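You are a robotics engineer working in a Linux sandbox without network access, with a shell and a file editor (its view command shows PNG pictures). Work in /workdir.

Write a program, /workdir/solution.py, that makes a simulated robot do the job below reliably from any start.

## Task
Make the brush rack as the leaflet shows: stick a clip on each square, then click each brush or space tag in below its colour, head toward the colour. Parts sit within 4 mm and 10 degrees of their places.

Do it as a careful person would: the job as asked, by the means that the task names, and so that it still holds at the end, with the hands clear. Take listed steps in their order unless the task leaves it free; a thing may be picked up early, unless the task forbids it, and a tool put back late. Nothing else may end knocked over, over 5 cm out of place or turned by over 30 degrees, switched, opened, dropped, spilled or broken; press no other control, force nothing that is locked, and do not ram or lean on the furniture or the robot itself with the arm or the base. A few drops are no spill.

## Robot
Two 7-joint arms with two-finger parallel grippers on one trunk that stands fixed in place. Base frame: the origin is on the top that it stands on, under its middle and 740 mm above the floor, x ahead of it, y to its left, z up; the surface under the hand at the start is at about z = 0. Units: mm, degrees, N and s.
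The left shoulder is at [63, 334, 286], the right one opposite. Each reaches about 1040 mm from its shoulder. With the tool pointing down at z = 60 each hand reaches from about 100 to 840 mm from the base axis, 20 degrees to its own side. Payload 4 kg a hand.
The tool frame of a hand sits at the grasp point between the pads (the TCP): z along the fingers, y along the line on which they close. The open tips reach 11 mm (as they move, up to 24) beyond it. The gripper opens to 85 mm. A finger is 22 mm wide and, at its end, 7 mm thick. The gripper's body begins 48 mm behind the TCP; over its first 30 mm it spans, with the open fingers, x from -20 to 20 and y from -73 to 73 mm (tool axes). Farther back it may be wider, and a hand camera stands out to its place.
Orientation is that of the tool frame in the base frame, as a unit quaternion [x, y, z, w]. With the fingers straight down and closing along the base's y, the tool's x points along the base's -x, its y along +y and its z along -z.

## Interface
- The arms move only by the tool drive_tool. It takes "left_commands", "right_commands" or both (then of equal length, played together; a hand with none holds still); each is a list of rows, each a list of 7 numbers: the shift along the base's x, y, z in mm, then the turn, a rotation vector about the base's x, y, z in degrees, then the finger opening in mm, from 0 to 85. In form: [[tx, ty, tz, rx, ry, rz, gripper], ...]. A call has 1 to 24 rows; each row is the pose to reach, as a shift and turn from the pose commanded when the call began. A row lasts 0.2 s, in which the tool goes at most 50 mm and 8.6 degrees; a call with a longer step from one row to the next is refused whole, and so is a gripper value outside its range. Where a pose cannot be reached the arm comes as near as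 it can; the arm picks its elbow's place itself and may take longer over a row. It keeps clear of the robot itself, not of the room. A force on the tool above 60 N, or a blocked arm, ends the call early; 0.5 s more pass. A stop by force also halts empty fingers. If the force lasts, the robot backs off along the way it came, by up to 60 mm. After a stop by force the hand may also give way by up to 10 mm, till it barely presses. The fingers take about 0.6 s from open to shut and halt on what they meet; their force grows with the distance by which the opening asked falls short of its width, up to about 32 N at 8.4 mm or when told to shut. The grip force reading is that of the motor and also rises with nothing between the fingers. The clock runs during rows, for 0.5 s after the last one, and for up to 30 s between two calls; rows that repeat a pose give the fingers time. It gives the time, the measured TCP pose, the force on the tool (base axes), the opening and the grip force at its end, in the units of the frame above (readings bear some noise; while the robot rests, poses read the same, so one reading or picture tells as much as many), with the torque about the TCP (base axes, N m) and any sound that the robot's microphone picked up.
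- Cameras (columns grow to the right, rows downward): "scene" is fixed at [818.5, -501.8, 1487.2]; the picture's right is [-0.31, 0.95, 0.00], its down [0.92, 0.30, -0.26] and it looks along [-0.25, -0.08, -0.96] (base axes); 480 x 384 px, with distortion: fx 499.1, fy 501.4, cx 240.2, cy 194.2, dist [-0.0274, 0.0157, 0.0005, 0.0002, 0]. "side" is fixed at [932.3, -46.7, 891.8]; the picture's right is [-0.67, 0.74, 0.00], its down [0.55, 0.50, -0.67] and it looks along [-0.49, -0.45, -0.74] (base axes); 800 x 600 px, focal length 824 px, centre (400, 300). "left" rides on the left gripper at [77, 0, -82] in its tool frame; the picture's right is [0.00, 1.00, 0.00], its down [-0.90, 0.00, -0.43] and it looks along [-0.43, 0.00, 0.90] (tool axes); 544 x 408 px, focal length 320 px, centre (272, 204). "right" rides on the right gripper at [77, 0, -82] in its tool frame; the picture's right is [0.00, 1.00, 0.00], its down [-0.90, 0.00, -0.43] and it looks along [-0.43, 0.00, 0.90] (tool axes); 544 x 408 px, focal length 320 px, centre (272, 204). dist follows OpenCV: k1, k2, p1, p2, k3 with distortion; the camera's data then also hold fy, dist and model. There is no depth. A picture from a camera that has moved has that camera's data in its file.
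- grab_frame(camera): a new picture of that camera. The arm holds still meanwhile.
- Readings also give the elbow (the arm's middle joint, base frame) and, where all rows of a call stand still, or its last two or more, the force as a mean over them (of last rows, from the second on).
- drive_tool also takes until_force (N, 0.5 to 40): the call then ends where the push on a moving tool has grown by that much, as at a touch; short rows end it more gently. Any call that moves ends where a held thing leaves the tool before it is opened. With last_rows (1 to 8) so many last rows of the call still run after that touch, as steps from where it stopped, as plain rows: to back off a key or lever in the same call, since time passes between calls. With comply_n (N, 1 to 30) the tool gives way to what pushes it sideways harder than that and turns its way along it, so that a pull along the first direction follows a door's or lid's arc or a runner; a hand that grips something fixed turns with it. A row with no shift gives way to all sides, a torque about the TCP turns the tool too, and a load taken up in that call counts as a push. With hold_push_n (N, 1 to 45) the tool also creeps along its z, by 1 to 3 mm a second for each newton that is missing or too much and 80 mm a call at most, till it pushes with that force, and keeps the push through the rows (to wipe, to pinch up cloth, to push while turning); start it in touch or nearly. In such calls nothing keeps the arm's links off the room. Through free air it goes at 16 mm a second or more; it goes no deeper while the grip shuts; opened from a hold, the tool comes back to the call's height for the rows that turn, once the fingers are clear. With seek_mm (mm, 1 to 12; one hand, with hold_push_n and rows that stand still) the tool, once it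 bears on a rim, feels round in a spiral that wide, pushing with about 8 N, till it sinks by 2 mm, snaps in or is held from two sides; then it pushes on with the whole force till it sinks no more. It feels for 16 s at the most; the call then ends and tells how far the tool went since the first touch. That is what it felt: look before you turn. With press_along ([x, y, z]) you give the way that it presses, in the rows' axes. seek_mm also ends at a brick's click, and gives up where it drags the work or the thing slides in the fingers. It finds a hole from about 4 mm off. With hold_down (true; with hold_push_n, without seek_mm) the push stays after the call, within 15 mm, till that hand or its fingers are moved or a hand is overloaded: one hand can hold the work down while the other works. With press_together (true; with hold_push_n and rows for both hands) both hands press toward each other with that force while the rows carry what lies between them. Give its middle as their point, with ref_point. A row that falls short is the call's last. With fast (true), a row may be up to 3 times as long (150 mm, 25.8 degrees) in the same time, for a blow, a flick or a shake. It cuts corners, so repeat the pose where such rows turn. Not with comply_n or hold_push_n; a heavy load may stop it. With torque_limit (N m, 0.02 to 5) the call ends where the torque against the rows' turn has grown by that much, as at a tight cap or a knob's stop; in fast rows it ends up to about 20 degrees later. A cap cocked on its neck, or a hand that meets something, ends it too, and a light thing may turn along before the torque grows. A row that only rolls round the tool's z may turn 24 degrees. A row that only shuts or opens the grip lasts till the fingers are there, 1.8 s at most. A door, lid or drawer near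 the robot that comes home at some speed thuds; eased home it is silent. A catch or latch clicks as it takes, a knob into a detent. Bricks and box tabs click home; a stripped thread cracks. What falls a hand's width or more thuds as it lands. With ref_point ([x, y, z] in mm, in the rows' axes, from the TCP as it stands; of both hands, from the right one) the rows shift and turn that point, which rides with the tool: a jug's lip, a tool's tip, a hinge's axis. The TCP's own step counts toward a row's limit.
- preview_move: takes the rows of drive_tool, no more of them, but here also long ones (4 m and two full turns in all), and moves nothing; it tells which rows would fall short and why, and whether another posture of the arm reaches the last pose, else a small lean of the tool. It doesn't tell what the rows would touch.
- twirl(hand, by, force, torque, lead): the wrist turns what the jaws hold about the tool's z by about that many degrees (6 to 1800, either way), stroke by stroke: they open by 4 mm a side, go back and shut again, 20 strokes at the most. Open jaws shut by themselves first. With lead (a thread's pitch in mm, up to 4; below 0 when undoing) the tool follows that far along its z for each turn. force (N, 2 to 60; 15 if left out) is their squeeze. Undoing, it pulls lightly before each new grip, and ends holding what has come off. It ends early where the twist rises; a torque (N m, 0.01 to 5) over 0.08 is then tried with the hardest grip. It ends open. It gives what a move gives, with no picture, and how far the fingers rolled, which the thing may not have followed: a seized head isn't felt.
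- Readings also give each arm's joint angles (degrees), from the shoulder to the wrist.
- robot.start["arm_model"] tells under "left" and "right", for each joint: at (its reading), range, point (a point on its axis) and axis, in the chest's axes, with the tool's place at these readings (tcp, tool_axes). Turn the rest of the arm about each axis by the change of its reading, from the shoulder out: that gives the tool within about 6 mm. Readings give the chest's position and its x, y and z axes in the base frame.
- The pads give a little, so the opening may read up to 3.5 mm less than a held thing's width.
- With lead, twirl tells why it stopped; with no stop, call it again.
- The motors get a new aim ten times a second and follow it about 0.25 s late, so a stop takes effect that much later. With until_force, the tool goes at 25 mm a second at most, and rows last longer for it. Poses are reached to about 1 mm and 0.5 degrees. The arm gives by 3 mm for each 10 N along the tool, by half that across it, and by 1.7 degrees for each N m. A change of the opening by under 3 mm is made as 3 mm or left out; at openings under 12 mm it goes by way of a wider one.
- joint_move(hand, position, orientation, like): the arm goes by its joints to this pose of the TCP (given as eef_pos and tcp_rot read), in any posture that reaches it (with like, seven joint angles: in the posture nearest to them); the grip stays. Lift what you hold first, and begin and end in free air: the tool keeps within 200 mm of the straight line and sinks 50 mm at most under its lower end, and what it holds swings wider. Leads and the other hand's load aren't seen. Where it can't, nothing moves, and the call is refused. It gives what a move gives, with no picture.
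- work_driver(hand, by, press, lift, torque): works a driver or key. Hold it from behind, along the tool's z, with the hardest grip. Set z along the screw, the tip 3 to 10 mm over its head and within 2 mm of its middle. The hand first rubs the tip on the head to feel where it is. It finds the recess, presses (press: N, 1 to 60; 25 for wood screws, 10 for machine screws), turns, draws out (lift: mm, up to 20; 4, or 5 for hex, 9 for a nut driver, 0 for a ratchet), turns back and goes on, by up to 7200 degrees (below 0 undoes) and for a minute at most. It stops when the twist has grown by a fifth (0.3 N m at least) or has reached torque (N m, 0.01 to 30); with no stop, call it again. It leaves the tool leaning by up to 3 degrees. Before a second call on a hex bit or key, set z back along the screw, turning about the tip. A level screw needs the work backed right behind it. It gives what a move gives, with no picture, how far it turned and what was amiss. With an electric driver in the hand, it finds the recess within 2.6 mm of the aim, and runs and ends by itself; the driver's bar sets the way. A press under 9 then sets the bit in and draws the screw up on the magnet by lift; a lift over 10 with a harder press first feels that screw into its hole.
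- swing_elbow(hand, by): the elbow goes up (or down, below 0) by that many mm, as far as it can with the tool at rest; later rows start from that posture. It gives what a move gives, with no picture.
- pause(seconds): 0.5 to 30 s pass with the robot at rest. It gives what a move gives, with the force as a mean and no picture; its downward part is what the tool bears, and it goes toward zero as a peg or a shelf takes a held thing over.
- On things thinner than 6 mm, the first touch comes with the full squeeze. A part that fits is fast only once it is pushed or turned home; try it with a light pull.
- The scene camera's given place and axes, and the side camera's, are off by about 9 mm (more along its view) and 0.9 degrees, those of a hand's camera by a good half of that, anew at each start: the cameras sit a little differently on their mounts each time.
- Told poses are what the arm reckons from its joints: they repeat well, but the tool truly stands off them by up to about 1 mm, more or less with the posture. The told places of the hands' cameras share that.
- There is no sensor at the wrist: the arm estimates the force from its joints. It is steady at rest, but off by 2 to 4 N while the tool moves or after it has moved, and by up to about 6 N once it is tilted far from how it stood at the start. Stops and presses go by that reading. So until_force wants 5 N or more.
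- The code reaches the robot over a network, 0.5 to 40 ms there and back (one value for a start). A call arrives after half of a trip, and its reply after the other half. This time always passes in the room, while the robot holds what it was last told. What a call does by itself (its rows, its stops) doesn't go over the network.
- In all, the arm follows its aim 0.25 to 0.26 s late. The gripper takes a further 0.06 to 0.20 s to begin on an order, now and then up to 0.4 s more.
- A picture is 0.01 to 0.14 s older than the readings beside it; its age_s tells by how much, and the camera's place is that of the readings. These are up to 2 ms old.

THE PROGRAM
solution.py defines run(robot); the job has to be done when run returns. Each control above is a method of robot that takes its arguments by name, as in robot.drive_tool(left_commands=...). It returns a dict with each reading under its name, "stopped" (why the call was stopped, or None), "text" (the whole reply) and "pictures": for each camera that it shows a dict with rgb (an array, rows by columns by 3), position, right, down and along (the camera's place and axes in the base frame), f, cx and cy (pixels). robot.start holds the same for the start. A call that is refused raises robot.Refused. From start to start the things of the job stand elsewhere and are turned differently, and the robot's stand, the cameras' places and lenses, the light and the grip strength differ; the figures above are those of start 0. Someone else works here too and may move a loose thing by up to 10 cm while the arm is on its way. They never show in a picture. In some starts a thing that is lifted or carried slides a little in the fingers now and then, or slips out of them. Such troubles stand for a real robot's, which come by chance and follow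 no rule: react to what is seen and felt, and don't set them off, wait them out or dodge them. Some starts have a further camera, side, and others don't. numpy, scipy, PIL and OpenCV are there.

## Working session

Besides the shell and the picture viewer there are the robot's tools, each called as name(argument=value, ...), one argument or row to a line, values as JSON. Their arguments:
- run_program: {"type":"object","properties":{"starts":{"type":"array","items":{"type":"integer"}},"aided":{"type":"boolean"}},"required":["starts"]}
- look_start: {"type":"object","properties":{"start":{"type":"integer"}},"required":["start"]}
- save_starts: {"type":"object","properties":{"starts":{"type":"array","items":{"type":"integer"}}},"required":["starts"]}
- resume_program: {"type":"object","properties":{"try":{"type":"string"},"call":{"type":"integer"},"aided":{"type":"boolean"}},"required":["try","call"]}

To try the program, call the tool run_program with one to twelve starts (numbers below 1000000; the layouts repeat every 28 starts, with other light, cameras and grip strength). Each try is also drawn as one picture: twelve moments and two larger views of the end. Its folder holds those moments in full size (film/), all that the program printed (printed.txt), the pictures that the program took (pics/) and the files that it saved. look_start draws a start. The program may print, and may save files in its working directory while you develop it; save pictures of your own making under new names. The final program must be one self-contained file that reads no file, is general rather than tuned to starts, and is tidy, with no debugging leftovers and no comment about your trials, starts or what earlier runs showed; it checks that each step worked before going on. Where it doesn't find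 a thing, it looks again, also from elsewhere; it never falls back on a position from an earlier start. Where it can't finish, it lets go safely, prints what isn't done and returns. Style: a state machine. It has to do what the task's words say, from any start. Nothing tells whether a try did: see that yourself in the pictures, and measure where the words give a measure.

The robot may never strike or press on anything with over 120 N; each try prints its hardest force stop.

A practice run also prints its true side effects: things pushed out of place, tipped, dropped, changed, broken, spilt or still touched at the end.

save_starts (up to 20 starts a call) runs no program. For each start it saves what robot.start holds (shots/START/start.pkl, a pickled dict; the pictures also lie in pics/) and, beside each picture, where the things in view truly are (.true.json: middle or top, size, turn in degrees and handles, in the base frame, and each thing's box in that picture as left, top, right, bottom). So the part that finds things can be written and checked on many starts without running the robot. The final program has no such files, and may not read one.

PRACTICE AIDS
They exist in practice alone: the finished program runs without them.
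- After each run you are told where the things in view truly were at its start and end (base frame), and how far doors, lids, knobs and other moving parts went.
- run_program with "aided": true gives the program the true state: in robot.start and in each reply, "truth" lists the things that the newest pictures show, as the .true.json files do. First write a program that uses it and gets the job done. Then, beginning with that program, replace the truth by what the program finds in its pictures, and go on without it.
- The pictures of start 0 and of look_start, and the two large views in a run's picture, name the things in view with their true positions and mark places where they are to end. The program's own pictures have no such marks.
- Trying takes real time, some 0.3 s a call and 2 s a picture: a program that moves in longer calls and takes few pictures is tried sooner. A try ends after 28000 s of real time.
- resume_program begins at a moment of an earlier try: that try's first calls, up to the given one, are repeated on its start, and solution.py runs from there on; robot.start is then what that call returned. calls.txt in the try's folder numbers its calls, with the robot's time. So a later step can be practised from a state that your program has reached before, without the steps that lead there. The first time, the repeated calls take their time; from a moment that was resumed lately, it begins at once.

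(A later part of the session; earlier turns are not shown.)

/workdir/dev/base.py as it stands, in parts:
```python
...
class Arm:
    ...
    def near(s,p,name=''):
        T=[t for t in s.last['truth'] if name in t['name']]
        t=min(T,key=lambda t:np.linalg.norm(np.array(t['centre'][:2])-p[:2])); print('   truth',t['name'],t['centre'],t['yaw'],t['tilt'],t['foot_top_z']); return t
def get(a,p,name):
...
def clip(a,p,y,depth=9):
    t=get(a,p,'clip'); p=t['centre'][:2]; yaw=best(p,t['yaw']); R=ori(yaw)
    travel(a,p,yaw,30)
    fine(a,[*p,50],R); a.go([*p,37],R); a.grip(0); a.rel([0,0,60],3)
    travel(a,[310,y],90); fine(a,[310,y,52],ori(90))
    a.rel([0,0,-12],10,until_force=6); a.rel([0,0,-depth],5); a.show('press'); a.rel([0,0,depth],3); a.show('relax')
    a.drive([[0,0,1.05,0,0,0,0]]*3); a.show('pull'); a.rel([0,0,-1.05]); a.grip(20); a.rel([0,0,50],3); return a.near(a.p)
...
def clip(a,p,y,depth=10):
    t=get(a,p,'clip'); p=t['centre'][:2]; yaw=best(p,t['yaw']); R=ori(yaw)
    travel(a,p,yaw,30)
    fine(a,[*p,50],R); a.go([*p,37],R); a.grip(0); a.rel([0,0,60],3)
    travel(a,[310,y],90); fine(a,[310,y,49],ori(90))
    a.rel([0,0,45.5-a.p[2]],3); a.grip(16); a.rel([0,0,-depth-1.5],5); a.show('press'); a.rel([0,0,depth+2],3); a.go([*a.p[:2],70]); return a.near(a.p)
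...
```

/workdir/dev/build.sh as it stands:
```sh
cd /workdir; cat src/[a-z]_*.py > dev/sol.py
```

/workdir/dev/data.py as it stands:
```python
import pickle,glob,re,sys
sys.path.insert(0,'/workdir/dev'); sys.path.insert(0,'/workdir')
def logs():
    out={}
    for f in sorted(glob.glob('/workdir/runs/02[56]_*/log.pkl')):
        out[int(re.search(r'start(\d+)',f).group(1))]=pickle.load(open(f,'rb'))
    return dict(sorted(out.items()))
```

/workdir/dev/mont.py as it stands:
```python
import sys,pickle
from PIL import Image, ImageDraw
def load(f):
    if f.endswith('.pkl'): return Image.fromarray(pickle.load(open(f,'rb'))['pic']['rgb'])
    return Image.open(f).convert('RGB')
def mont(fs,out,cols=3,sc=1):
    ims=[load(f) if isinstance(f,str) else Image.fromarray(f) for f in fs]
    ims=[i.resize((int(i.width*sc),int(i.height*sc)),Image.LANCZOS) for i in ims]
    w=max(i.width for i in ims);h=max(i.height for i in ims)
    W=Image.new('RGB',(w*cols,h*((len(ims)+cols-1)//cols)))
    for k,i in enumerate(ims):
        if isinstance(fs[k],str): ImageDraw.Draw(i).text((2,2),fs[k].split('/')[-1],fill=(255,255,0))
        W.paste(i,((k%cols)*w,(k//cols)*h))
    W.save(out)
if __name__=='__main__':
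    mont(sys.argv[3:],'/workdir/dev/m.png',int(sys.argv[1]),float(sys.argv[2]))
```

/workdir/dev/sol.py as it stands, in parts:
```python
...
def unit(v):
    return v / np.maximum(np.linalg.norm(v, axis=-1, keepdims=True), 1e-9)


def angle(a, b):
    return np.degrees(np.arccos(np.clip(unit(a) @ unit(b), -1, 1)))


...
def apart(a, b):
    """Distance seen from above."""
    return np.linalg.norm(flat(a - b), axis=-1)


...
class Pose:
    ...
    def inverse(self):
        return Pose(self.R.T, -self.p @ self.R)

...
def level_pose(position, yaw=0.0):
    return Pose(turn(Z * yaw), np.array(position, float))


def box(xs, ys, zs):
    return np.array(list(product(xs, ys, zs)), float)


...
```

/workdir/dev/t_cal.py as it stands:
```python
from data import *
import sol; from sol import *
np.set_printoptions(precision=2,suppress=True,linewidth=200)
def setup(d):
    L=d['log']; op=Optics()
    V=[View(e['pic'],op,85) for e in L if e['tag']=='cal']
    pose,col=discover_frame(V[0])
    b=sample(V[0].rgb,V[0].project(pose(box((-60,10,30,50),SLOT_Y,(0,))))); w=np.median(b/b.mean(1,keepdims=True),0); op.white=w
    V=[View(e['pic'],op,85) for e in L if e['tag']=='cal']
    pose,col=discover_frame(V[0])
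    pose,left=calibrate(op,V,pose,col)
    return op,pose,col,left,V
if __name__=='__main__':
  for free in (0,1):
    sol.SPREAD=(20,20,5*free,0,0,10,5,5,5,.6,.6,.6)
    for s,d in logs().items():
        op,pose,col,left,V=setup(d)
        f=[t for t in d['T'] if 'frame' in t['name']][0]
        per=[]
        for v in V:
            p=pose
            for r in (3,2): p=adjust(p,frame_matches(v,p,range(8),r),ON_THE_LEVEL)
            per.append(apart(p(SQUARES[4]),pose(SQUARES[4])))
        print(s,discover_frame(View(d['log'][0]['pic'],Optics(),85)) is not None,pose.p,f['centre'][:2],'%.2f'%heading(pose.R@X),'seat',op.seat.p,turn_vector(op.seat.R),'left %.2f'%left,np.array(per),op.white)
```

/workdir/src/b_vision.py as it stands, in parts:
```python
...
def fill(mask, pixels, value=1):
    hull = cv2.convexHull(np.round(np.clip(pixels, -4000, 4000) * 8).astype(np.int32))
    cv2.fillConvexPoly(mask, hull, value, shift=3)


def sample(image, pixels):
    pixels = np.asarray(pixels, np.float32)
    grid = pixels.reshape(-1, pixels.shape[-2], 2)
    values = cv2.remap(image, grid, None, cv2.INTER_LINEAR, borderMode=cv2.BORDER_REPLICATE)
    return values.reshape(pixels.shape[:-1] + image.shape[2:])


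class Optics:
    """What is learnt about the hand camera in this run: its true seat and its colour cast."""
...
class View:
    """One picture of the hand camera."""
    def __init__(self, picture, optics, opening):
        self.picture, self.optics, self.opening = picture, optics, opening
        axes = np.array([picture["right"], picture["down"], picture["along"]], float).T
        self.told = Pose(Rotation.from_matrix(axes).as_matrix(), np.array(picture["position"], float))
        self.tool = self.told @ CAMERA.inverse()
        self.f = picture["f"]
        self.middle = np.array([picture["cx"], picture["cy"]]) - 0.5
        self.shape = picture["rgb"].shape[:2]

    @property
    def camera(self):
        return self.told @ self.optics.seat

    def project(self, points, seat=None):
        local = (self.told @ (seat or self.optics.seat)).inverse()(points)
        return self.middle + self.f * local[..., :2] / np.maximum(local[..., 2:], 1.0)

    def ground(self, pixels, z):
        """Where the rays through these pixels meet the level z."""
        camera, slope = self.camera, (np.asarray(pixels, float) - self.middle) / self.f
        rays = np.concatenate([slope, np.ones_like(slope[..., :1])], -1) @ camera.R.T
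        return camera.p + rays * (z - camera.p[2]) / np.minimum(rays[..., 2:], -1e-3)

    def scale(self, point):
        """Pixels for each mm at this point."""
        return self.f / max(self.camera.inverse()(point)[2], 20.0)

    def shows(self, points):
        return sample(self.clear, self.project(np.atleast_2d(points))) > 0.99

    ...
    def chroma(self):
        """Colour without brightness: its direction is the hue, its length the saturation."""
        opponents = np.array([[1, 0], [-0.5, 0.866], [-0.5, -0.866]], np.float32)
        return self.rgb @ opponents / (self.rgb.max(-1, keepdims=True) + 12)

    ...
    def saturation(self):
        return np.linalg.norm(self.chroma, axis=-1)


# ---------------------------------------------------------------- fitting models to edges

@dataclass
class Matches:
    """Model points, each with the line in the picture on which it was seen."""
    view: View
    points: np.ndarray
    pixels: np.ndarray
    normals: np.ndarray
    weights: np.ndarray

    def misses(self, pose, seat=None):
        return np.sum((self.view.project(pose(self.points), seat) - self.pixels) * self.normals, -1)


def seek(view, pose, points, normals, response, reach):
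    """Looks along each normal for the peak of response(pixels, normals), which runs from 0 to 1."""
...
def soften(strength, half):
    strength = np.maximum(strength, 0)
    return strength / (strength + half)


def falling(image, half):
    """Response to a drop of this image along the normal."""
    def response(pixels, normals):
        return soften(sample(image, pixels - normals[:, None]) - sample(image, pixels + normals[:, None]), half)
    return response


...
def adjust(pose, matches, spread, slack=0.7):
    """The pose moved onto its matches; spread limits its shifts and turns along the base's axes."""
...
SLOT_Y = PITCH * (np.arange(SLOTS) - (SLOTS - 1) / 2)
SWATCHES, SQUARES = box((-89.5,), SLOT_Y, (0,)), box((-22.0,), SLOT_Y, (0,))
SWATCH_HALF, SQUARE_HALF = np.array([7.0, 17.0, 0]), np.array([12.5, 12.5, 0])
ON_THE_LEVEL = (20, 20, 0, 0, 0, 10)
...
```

View /workdir/dev/m.png

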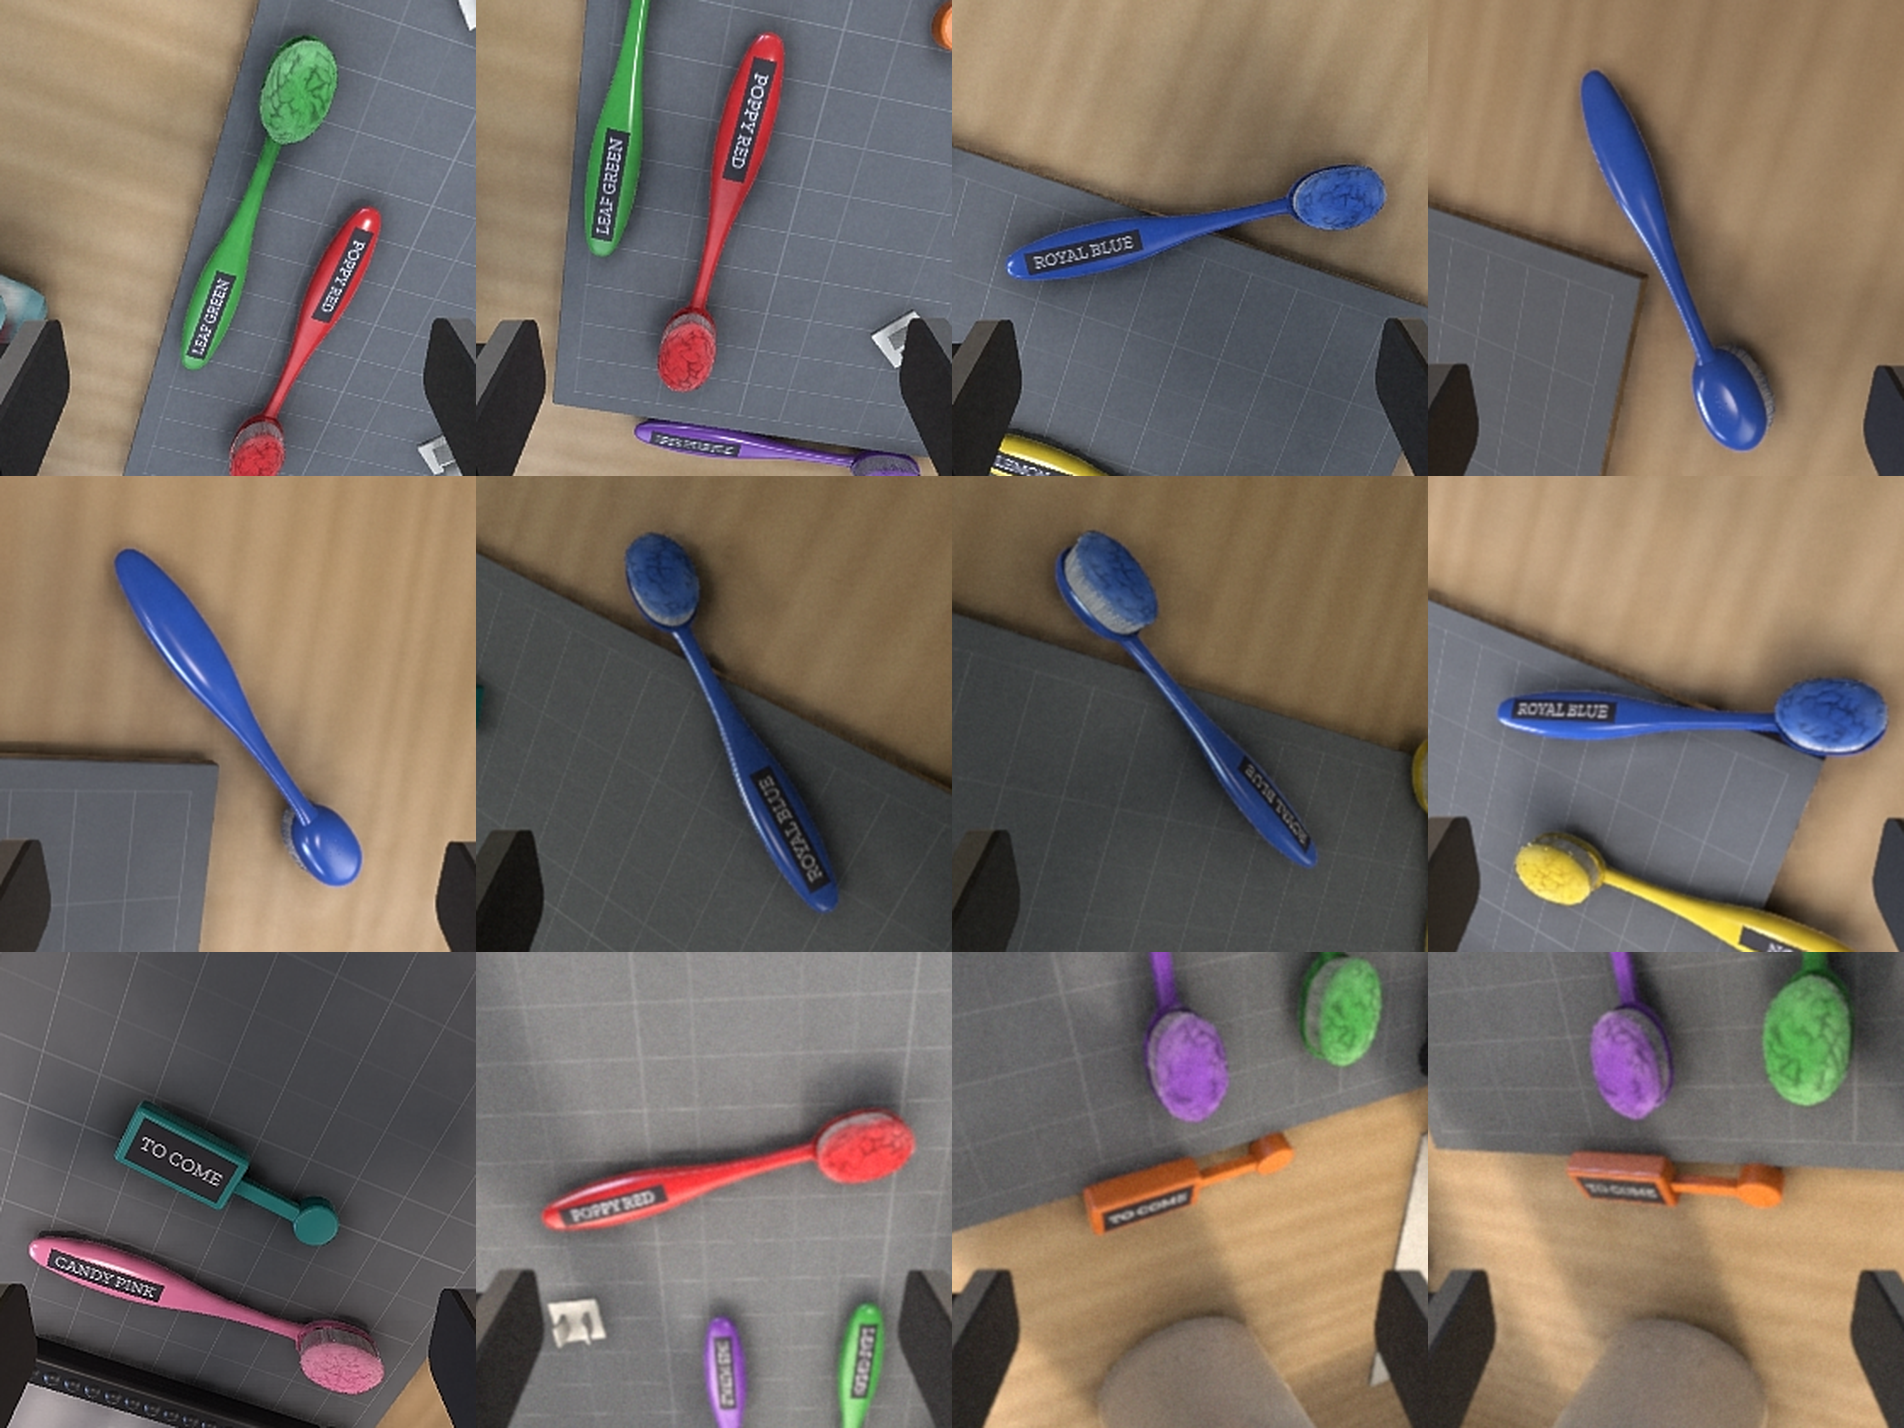

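```bash
cd /workdir && sed -i 's/box((-89.5,), SLOT_Y, (0,)), box((-22.0,), SLOT_Y, (0,))/box((-89.1,), SLOT_Y, (0,)), box((-22.0,), SLOT_Y, (0,))/; s/np.array(\[12.5, 12.5, 0\])/np.array([12.2, 12.2, 0])/' src/b_vision.py && sh dev/build.sh && cd dev && cat >> data.py <<'EOF'
def calibrated():
    import sol
    C=pickle.load(open('/workdir/dev/cal.pkl','rb')); out={}
    for s,d in logs().items():
        c=C[s]; op=sol.Optics(); op.seat=sol.Pose(c[0],c[1]); op.white=c[2]; op.colours=c[5]
        V=[]
        for e in d['log']:
            v=sol.View(e['pic'],op,85); v.tag=e['tag']
            if v.tag.startswith('near'):
                g=v.ground(v.middle,14); v.t=min([t for t in d['T'] if t['name']==v.tag[5:]],key=lambda t:sol.apart(g,sol.np.array(t['centre'])))
            V.append(v)
        out[s]=dict(op=op,frame=sol.Pose(c[3],c[4]),V=V,T=d['T'])
    return out
EOF
python3 - <<'EOF'
from t_cal import *
from mont import mont
C={}
for s,d in logs().items():
    op,pose,col,left,V=setup(d); C[s]=(op.seat.R,op.seat.p,op.white,pose.R,pose.p,col); print(round(left,2),end=' ')
pickle.dump(C,open('cal.pkl','wb'))
D=calibrated()
H=np.zeros((600,600))
for s,d in D.items():
    for v in d['V']:
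        if v.tag.startswith('near'):
            c=v.chroma[v.clear>0]; H+=np.histogram2d(-c[:,1],c[:,0],600,[[-1,1],[-1,1]])[0]
im=cv2.applyColorMap((np.log1p(H)/8*255).clip(0,255).astype(np.uint8),cv2.COLORMAP_TURBO)[...,::-1].copy()
for r in (.2,.4,.6,.8): cv2.circle(im,(300,300),int(r*300),(128,128,128))
for d in D.values():
    for c in d['op'].colours: cv2.circle(im,(int(300+300*c[0]),int(300-300*c[1])),2,(255,255,255),-1)
ims=[im]
op=D[0]['op']
def rect(f,pose,ex,ey,w,h,sc):
    v=View(pickle.load(open(f'../runs/005_start0/{f}.pkl','rb'))['pic'],op,85)
    A,B=np.meshgrid((np.arange(w*sc)+.5)/sc-w/2,(np.arange(h*sc)+.5)/sc-h/2)
    im=cv2.remap(v.picture['rgb'],v.project(pose(A[...,None]*ex+B[...,None]*ey)).astype(np.float32),None,cv2.INTER_CUBIC)
    for k in range(0,w+1,10): im[:6,min(k*sc,w*sc-1)]=255; im[::4,min(k*sc,w*sc-1)]=200
    for k in range(0,h,5): im[k*sc,::4]=200
    return im
a=np.vstack([rect('brush_top',level_pose([419,-345,14],94),Y,X,160,30,6),rect('brush_top',level_pose([419,-345,20],94),Y,X,160,30,6),rect('brush_side',level_pose([419,-345,20],94),Y,-Z,160,50,6),rect('tag_top',level_pose([528,-396,19],-94),Y,X,160,30,6),rect('tag_side',level_pose([528,-396,13.5],-94),Y,-Z,160,40,6)])
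out=np.zeros((1080,1860,3),np.uint8); out[:,:960]=a; out[:900,960:]=cv2.resize(im,(900,900))
cv2.imwrite('m.png',out[...,::-1])
EOF
```

```text
0.2 0.16 0.22 0.32 0.22 0.22 0.21 0.26 0.23 0.23 0.26 0.23 
```

View /workdir/dev/m.png

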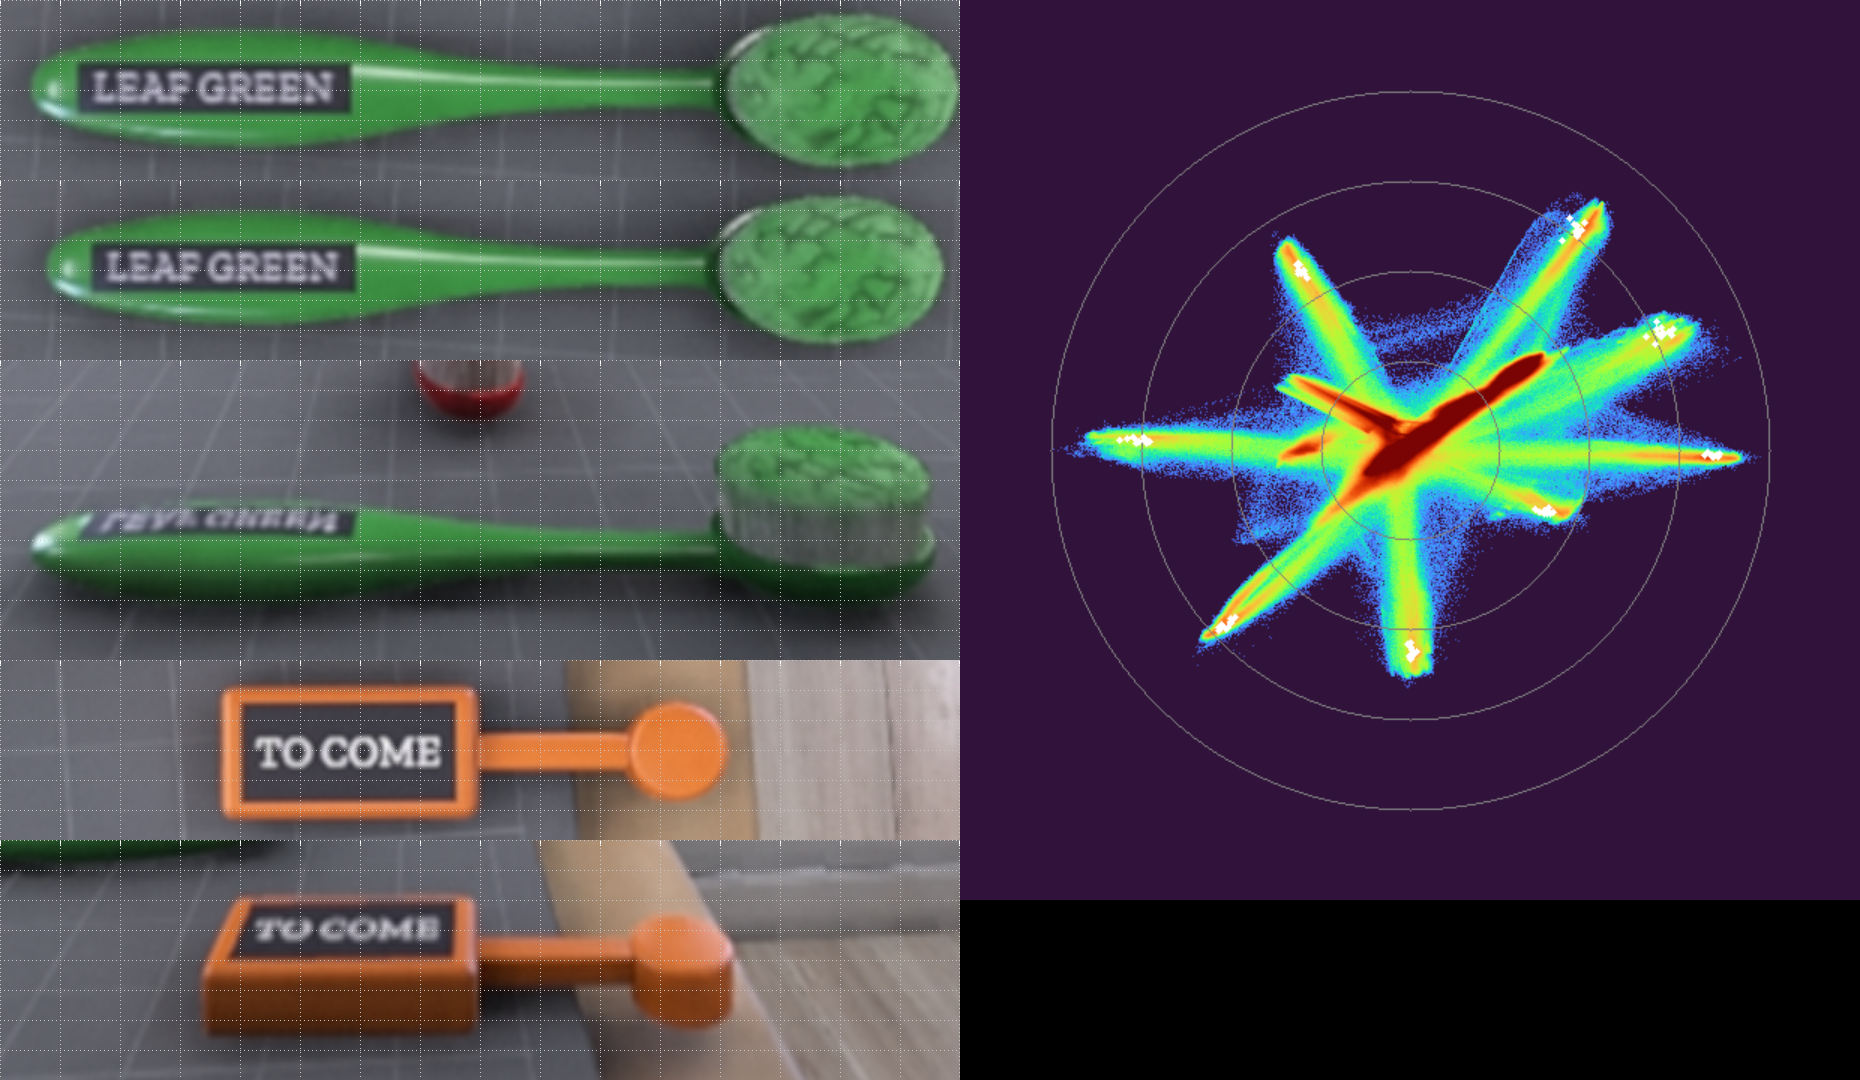

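```bash
cd /workdir && cat > src/c_parts.py <<'EOF'


# ---------------------------------------------------------------- the parts

# A part's origin is the point of its underside that belongs on the middle of its square, and its axes then lie
# along the frame's: x runs from head to tail, or along a clip's channel.

@dataclass(eq=False)
class Shape:
    """Convex pieces as (points, layer from below, shade); two pieces of one shade show no edge between them."""
    name: str
    pieces: list

    @cached_property
    def points(self):
        return np.vstack([piece[0] for piece in self.pieces])

    @cached_property
    def spine(self):
        """Points along the middle, from end to end."""
        low, high = self.points[:, 0].min() + 9, self.points[:, 0].max() - 9
        return box(np.linspace(low, high, int((high - low) / 8) + 2), (0,), (6,))

    @cached_property
    def middle(self):
        return self.spine.mean(0)


def ring(middle, first, second):
    around = np.linspace(0, 2 * np.pi, 20, endpoint=False)[:, None]
    return np.array(middle) + np.cos(around) * first + np.sin(around) * second


def stem(*sections):
    """Ovals (x, half width, half height) round the axis of a handle."""
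    return np.vstack([ring((x, 0, AXIS_Z), Y * wide, Z * high) for x, wide, high in sections])


def stack(x, *sections):
    """Level ovals (z, half length, half width) over one another."""
    return np.vstack([ring((x, 0, z), X * long, Y * wide) for z, long, wide in sections])


def prong(*corners):
    return np.array([(x, y, z) for x in (-5, 5) for y, z in corners], float)


PLAIN, COLOURED = 0, 1
AXIS_Z = 6.0
#SHAPES
CLIP = Shape("clip", [(box((-11, 11), (-11, 11), (0, 2)), 0, 1)] + [
    (piece * [1, side, 1], 1, 3 + side) for side in (-1, 1) for piece in (
        prong((3.3, 2), (5.3, 2), (3.3, 8), (5.3, 8)), prong((3.3, 8), (5.3, 8), (5.3, 14), (6.5, 13.5)))])
BRUSH = Shape("brush", [
    (stem((92.2, 1.5, 1), (90.5, 3.7, 2.3), (87.7, 5.3, 3.3), (77.7, 8.1, 5), (67.7, 9.3, 5.8), (57.7, 9.7, 6),
          (47.7, 9.2, 5.7), (37.7, 7.9, 5), (27.7, 5.8, 4)), 0, COLOURED),
    (stem((27.7, 5.8, 4), (17.7, 4, 3.1)), 0, COLOURED),
    (stem((17.7, 4, 3.1), (5, 3, 2.7)), 0, COLOURED),
    (stem((5, 3, 2.7), (-24, 2.9, 2.7)), 0, COLOURED),
    (stack(-39, (0.5, 7, 4.5), (3, 14.5, 9.3), (7, 17.8, 11.5), (10, 17.2, 11)), 0, COLOURED),
    (box((38.4, 82.4), (-4, 4), (12,)), 1, PLAIN),
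    (stack(-39, (10, 16.5, 10.5), (19, 17, 11)), 1, PLAIN),
    (stack(-39, (19, 17, 11), (21.5, 15.5, 10), (24, 7, 4.5)), 2, COLOURED)])
TAG = Shape("space tag", [
    (np.vstack([box((13, 56), (-11, 11), (1, 10)), box((14, 55), (-10, 10), (0, 11))]), 0, COLOURED),
    (box((-15, 14), (-3, 3), (3, 8.5)), 0, COLOURED),
    (stack(-21.5, (0, 8.2, 8.2), (11, 8.2, 8.2)), 0, COLOURED),
    (box((16.7, 52.3), (-8.2, 8.2), (11,)), 1, PLAIN)])
#END


class Drawing:
    """A shape as one view would show it."""
    FINE, MARGIN = 2, 10

    def __init__(self, shape, pose, view):
        self.shape, self.view = shape, view
        self.pixels = [view.project(pose(piece[0])) for piece in shape.pieces]
        everything, size = np.vstack(self.pixels), np.array(view.shape[::-1])
        self.low = np.clip(everything.min(0) - self.MARGIN, 0, size - 2).astype(int)
        self.high = np.clip(everything.max(0) + self.MARGIN, self.low + 1, size).astype(int)
        self.shades = np.array([PLAIN] + [piece[2] for piece in shape.pieces])
        self.labels = np.zeros((self.high - self.low)[::-1] * self.FINE, np.uint8)
        eye = pose.inverse()(view.camera.p)
        above = np.sign(eye[2] - AXIS_Z)
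        order = [(above * layer, -np.linalg.norm(points.mean(0) - eye)) for points, layer, _ in shape.pieces]
        for i in sorted(range(len(order)), key=order.__getitem__):
            fill(self.labels, self._fine(self.pixels[i]), i + 1)

    def _fine(self, pixels):
        return (pixels - self.low + 0.5) * self.FINE - 0.5

    def _label(self, pixels):
        at = np.clip(np.round(self._fine(pixels)), 0, np.array(self.labels.shape[::-1]) - 1).astype(int)
        return self.labels[at[:, 1], at[:, 0]]

    def crop(self, image):
        return image[self.low[1]:self.high[1], self.low[0]:self.high[0]]

    @property
    def coloured(self):
        return self.shades[self.labels[::self.FINE, ::self.FINE]] == COLOURED

    def edges(self):
        """Points of the shape on its visible edges, with the picture's normals toward the lower shade."""
        rows = []
        for i, ((points, _, _), pixels) in enumerate(zip(self.shape.pieces, self.pixels)):
            hull = cv2.convexHull(pixels.astype(np.float32), returnPoints=False)[:, 0]
            corners = np.hstack([points, pixels])[hull]
            sides = np.roll(corners, -1, 0) - corners
            ends = np.concatenate([[0], np.cumsum(np.linalg.norm(sides[:, 3:], axis=1))])
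            along = np.interp(np.arange(1, ends[-1], max(2.5, ends[-1] / 150)), ends, np.arange(len(ends)))
            side = np.minimum(along.astype(int), len(hull) - 1)
            rows.append(np.hstack([corners[side] + sides[side] * (along - side)[:, None],
                                   unit(sides[side][:, [4, 3]] * [1, -1]), np.full((len(side), 1), i + 1)]))
        points, pixels, normals, label = np.hsplit(np.vstack(rows), [3, 5, 7])
        if not len(points):
            return points, normals
        inner, outer = self._label(pixels - normals * 0.8), self._label(pixels + normals * 1.3)
        drop = np.sign(self.shades[inner] - self.shades[outer])
        seen = (inner == label[:, 0]) & (drop != 0) & (sample(self.view.clear, pixels) > 0.99)
        return points[seen], (normals * drop[:, None])[seen]


def edge_matches(shape, pose, views, response, reach):
    matches = []
    for view in views:
        points, normals = Drawing(shape, pose, view).edges()
        if len(points):
            matches.append(seek(view, pose, points, normals, response(view), reach))
    return matches


def refine(shape, pose, views, response, reaches, spread):
    for reach in reaches:
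        pose = adjust(pose, edge_matches(shape, pose, views, response, reach), spread, max(0.7, reach / 4))
    return pose


def any_edge(view):
    """Response to a change of brightness or colour along the normal, less the change across it."""
    def response(pixels, normals):
        xx, xy, yy = np.moveaxis(sample(view.structure, pixels), -1, 0)
        u, v = normals[:, None, 0], normals[:, None, 1]
        along = np.maximum(xx * u * u + 2 * xy * u * v + yy * v * v, 0)
        return soften(np.sqrt(along) - np.sqrt(np.maximum(xx + yy - along, 0)), 0.04)
    return response


def colour_edge(colour):
    return lambda view: falling(view.tint(colour), 0.2)
EOF
python3 - <<'EOF'
s=open('/workdir/src/b_vision.py').read()
s=s.replace('''        return np.linalg.norm(self.chroma, axis=-1)

''','''        return np.linalg.norm(self.chroma, axis=-1)

    @cached_property
    def structure(self):
        """Products (xx, xy, yy) of the gradients of brightness and colour."""
        channels = np.dstack([self.light, 2.5 * cv2.GaussianBlur(self.chroma, (0, 0), 0.6)])
        dy, dx = np.gradient(channels, axis=(0, 1))
        return np.dstack([(dx * dx).sum(-1), (dx * dy).sum(-1), (dy * dy).sum(-1)])

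    def tint(self, colour):
        """About 1 where the picture has this colour, 0 where it is grey or of another hue."""
        key = tuple(colour)
        if key not in self.tints:
            u, v = colour / (colour @ colour)
            across = np.maximum(abs(self.chroma @ np.float32([-v, u])) - 0.1, 0)
            self.tints[key] = np.clip(self.chroma @ np.float32([u, v]) - 2 * across, 0, 1.1)
        return self.tints[key]

''').replace('''        self.shape = picture["rgb"].shape[:2]
''','''        self.shape = picture["rgb"].shape[:2]
        self.tints = {}
''')
open('/workdir/src/b_vision.py','w').write(s)
EOF
sh dev/build.sh; cd dev; cat >> data.py <<'EOF'
def overlay(v,items,half=None,sc=3,centre=None):
    import sol,cv2,numpy as np
    im=cv2.resize(v.picture['rgb'],None,fx=sc,fy=sc,interpolation=cv2.INTER_CUBIC)
    for shape,pose in items:
        P,N=sol.Drawing(shape,pose,v).edges()
        if len(P):
            for q in (v.project(pose(P))+.5)*sc: cv2.circle(im,(int(q[0]),int(q[1])),1,(255,0,255) if shape.name=='clip' else (255,255,255),-1)
    if half:
        c=(v.project(items[0][1](items[0][0].middle) if centre is None else centre)*sc).astype(int); h=int(half*sc); im=cv2.getRectSubPix(im,(2*h,2*h),(float(c[0]),float(c[1])))
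    return im
EOF
cat > t_dims.py <<'EOF'
from data import *
import sol; from sol import *
from mont import mont
from scipy.optimize import minimize
np.set_printoptions(precision=2,suppress=True,linewidth=200)
D=calibrated()
def clip(p): 
    h,t,a,b,zk,c,d,zt,L=p
    return Shape("clip", [(box((-h, h), (-h, h), (0, t)), 0, 1)] + [(piece * [L/5, side, 1], 1, 3 + side) for side in (-1, 1) for piece in (
        prong((a, t), (b, t), (a, zk), (b, zk)), prong((a, zk), (b, zk), (c, zt), (d, zt-.5)))])
def tag(p):
    a,b,w,nw,n0,n1,hx,hr,h0,h1,l0,l1,lw,H=p
    return Shape("space tag", [
    (np.vstack([box((a, b), (-w, w), (1, H-1)), box((a+1, b-1), (1-w, w-1), (0, H))]), 0, COLOURED),
    (box((-15, 15), (-nw, nw), (n0, n1)), 0, COLOURED),
    (stack(hx, (h0, hr, hr), (h1, hr, hr)), 0, COLOURED),
    (box((l0, l1), (-lw, lw), (H,)), 1, PLAIN)])
def brush(p):
    az,w,t,nw,nt,hx,z0,z1,z2,z3,bl,bw,dl,dw,l0,l1,lw,lz,tip=p; sol.AXIS_Z=az; w/=9.7; t/=6
    return Shape("brush", [
    (stem(*[(x,a*w,b*t) for x,a,b in [(tip, 1.5, 1), (tip-1.7, 3.7, 2.3), (87.7, 5.3, 3.3), (77.7, 8.1, 5), (67.7, 9.3, 5.8), (57.7, 9.7, 6),
          (47.7, 9.2, 5.7), (37.7, 7.9, 5)]], (27.7, 5.8, 4)), 0, COLOURED),
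    (stem((27.7, 5.8, 4), (17.7, 4, 3.1)), 0, COLOURED),
    (stem((17.7, 4, 3.1), (5, nw, nt)), 0, COLOURED),
    (stem((5, nw, nt), (-24, nw, nt)), 0, COLOURED),
    (stack(hx, (0.5, 7, 4.5), (3, 14.5, 9.3), (z0, bl, bw), (z1, bl-.6, bw-.5)), 0, COLOURED),
    (box((l0, l1), (-lw, lw), (lz,)), 1, PLAIN),
    (stack(hx, (z1, bl-1.3, bw-1), (z2, dl, dw)), 1, PLAIN),
    (stack(hx, (z2, dl, dw), (z3, dl-1.5, dw-1), (24, 7, 4.5)), 2, COLOURED)])
import random
ims=[]
for name,mk,p0,off in [('clip',clip,[11,2,3.3,5.3,8,5.3,6.5,14,5],0),('tag',tag,[13,56,11,3,3,8.5,-21.5,8.2,0,11,16.7,52.3,8.2,11],13),('ink',brush,[6,9.7,6,3,2.7,-39,7,10,19,21.5,17.8,11.5,17,11,38.4,82.4,4,12,92.2],17.7)]:
    S=[]
    for s,d in D.items():
        for t in d['T']:
            if name not in t['name'] or t['tilt']>0 or t['foot_top_z'][0]!=8: continue
            pose=level_pose([*t['centre'][:2],8],t['yaw']-90); pose=Pose(pose.R,pose(-X*off)); sh=mk(p0)
            V=[v for v in d['V'] if v.scale(pose.p)>1.3 and v.shows(pose(sh.points[::3])).all()]
            if len(V)<3: continue
            V=sorted(V,key=lambda v:-v.scale(pose.p))[:4]
            if name=='clip': resp=any_edge
            else:
                c=sample(V[0].chroma,V[0].project(pose([[10,0,7]])))[0]; col=d['op'].colours[np.argmax(unit(d['op'].colours)@c)]; resp=colour_edge(col)
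            S.append([pose,V,resp])
    random.seed(0); random.shuffle(S); S=S[:14]; p=np.array(p0,float)
    for it in range(4):
        sh=mk(p)
        for e in S: e[0]=refine(sh,e[0],e[1],e[2],(5,3,2) if it==0 else (2,),ON_THE_LEVEL)
        def cost(p):
            sh=mk(p); tot=0
            for pose,V,resp in S:
                for v in V:
                    P,N=Drawing(sh,pose,v).edges(); tot-=(resp(v)(v.project(pose(P))[:,None],N)**2).mean()
            return tot
        c0=cost(p)
        for i in range(len(p)):
            for sg in (1,-1):
                while True:
                    q=p.copy(); q[i]+=sg*(.4 if it<2 else .15); c=cost(q)
                    if c<c0 and abs(q[i]-p0[i])<4: p,c0=q,c
                    else: break
    print(name,len(S),c0,p)
    sh=mk(p)
    for e in S[:4]: ims.append(cv2.resize(overlay(e[1][0],[(sh,e[0])],{'clip':45,'tag':100,'ink':150}[name],8 if name=='clip' else 3),(480,480),interpolation=cv2.INTER_AREA))
mont(ims,'m.png',4,1)
EOF
time python3 t_dims.py
```

```text
clip 14 -23.263528657754602 [10.85  2.55  4.1   6.75  9.2   6.8   6.35 13.6   4.6 ]
tag 5 -5.9556036 [ 12.75  55.75  11.15   3.4    3.55   7.8  -20.85   8.75   0.4    8.55  17.35  51.65   7.65  11.  ]
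ink 5 -6.535039 [  5.3   10.1    7.15   3.95   2.4  -38.45   5.25   8.5   17.8   20.9   17.4   11.9   18.2   12.2   39.5   82.7    3.45   9.6   92.5 ]
real	0m12.698s
user	0m11.837s
sys	0m0.956s
```

View /workdir/dev/m.png

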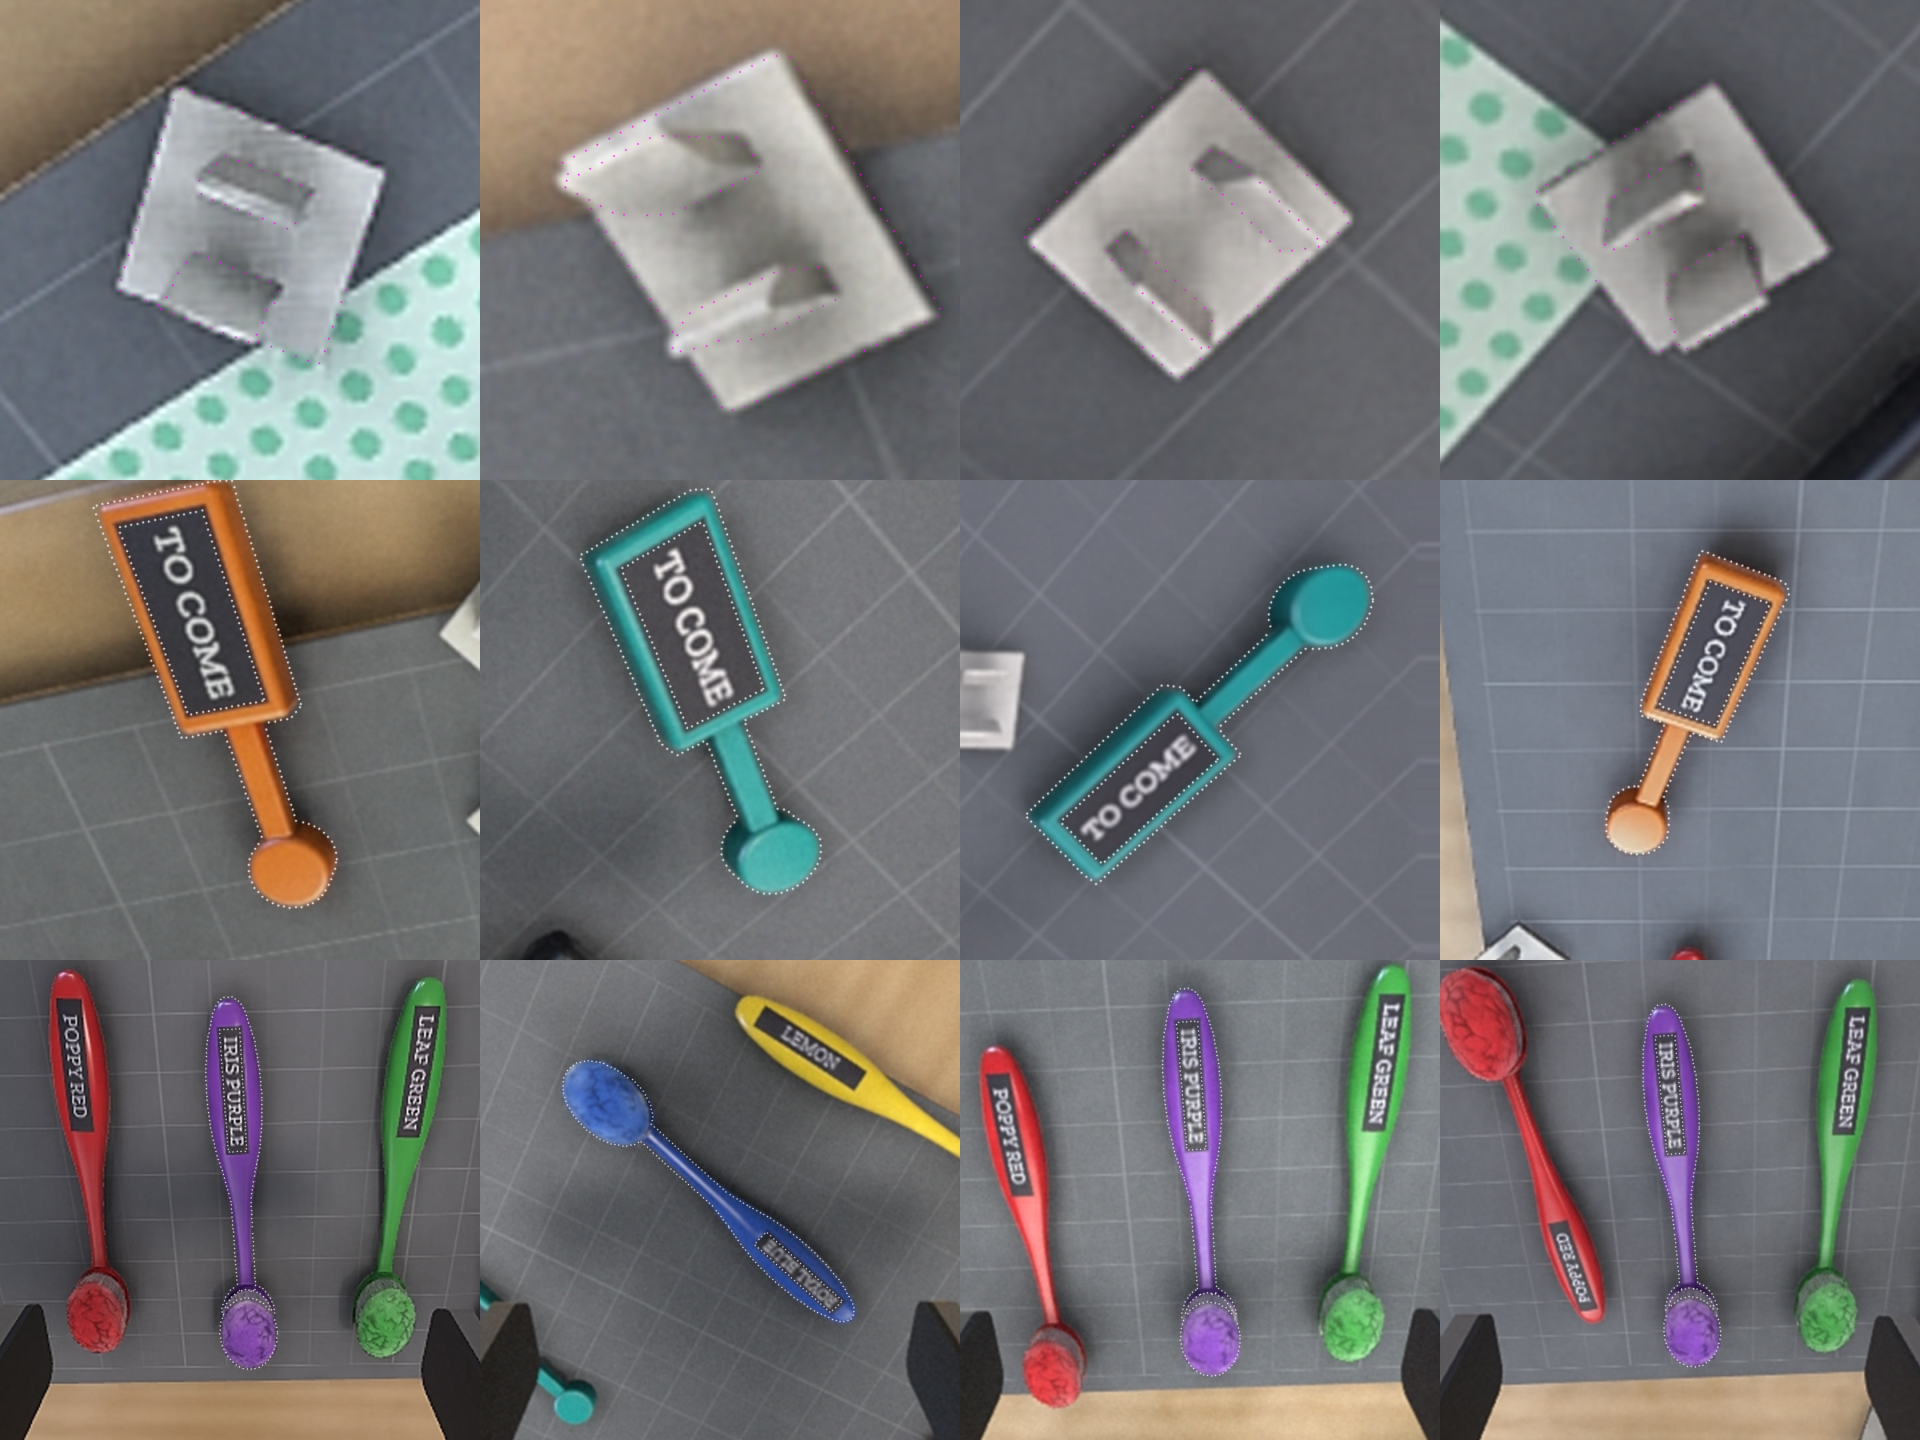

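```bash
cd /workdir/dev && python3 - <<'EOF'
s=open('t_dims.py').read()
s=s.replace("D=calibrated()","""D=calibrated()
for f in glob.glob('../runs/00[45]_start0/*.pkl'): D[0]['V'].append(View(pickle.load(open(f,'rb'))['pic'],D[0]['op'],85))""")
s=s.replace("v.scale(pose.p)>1.3","v.scale(pose.p)>(1.3 if name=='clip' else 1.0)").replace("[:4]\n            if","[:8]\n            if").replace("S=S[:14]","S=sorted(S,key=lambda e:-max(angle(v.camera.p-e[0].p,Z) for v in e[1]))[:20]")
s=s.replace("tot-=(resp(v)(v.project(pose(P))[:,None],N)**2).mean()","tot-=(resp(v)(v.project(pose(P))[:,None],N)**2-.15).sum()")
s=s.replace("overlay(e[1][0]","overlay(max(e[1],key=lambda v:abs(unit(e[0].inverse()(v.camera.p))[1]))").replace("S[:4]","S[:3]").replace("mont(ims,'m.png',4,1)","mont(ims,'m.png',3,1)")
open('t_dims.py','w').write(s)
EOF
python3 t_dims.py
```

```text
clip 20 -2398.660533318398 [10.85  2.55  3.95  6.9   8.4   7.05  6.5  13.6   5.  ]
tag 6 -1170.7288 [ 12.6   56.    11.25   3.55   3.8    7.4  -21.     8.65   0.15   8.35  17.25  51.65   7.65  10.75]
ink 12 -3608.894 [  5.3   10.25   6.75   3.8    1.7  -38.75   5.2    8.6   18.75  20.7   17.95  12.05  18.2   12.35  39.35  83.1    3.6    9.7   92.8 ]
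```

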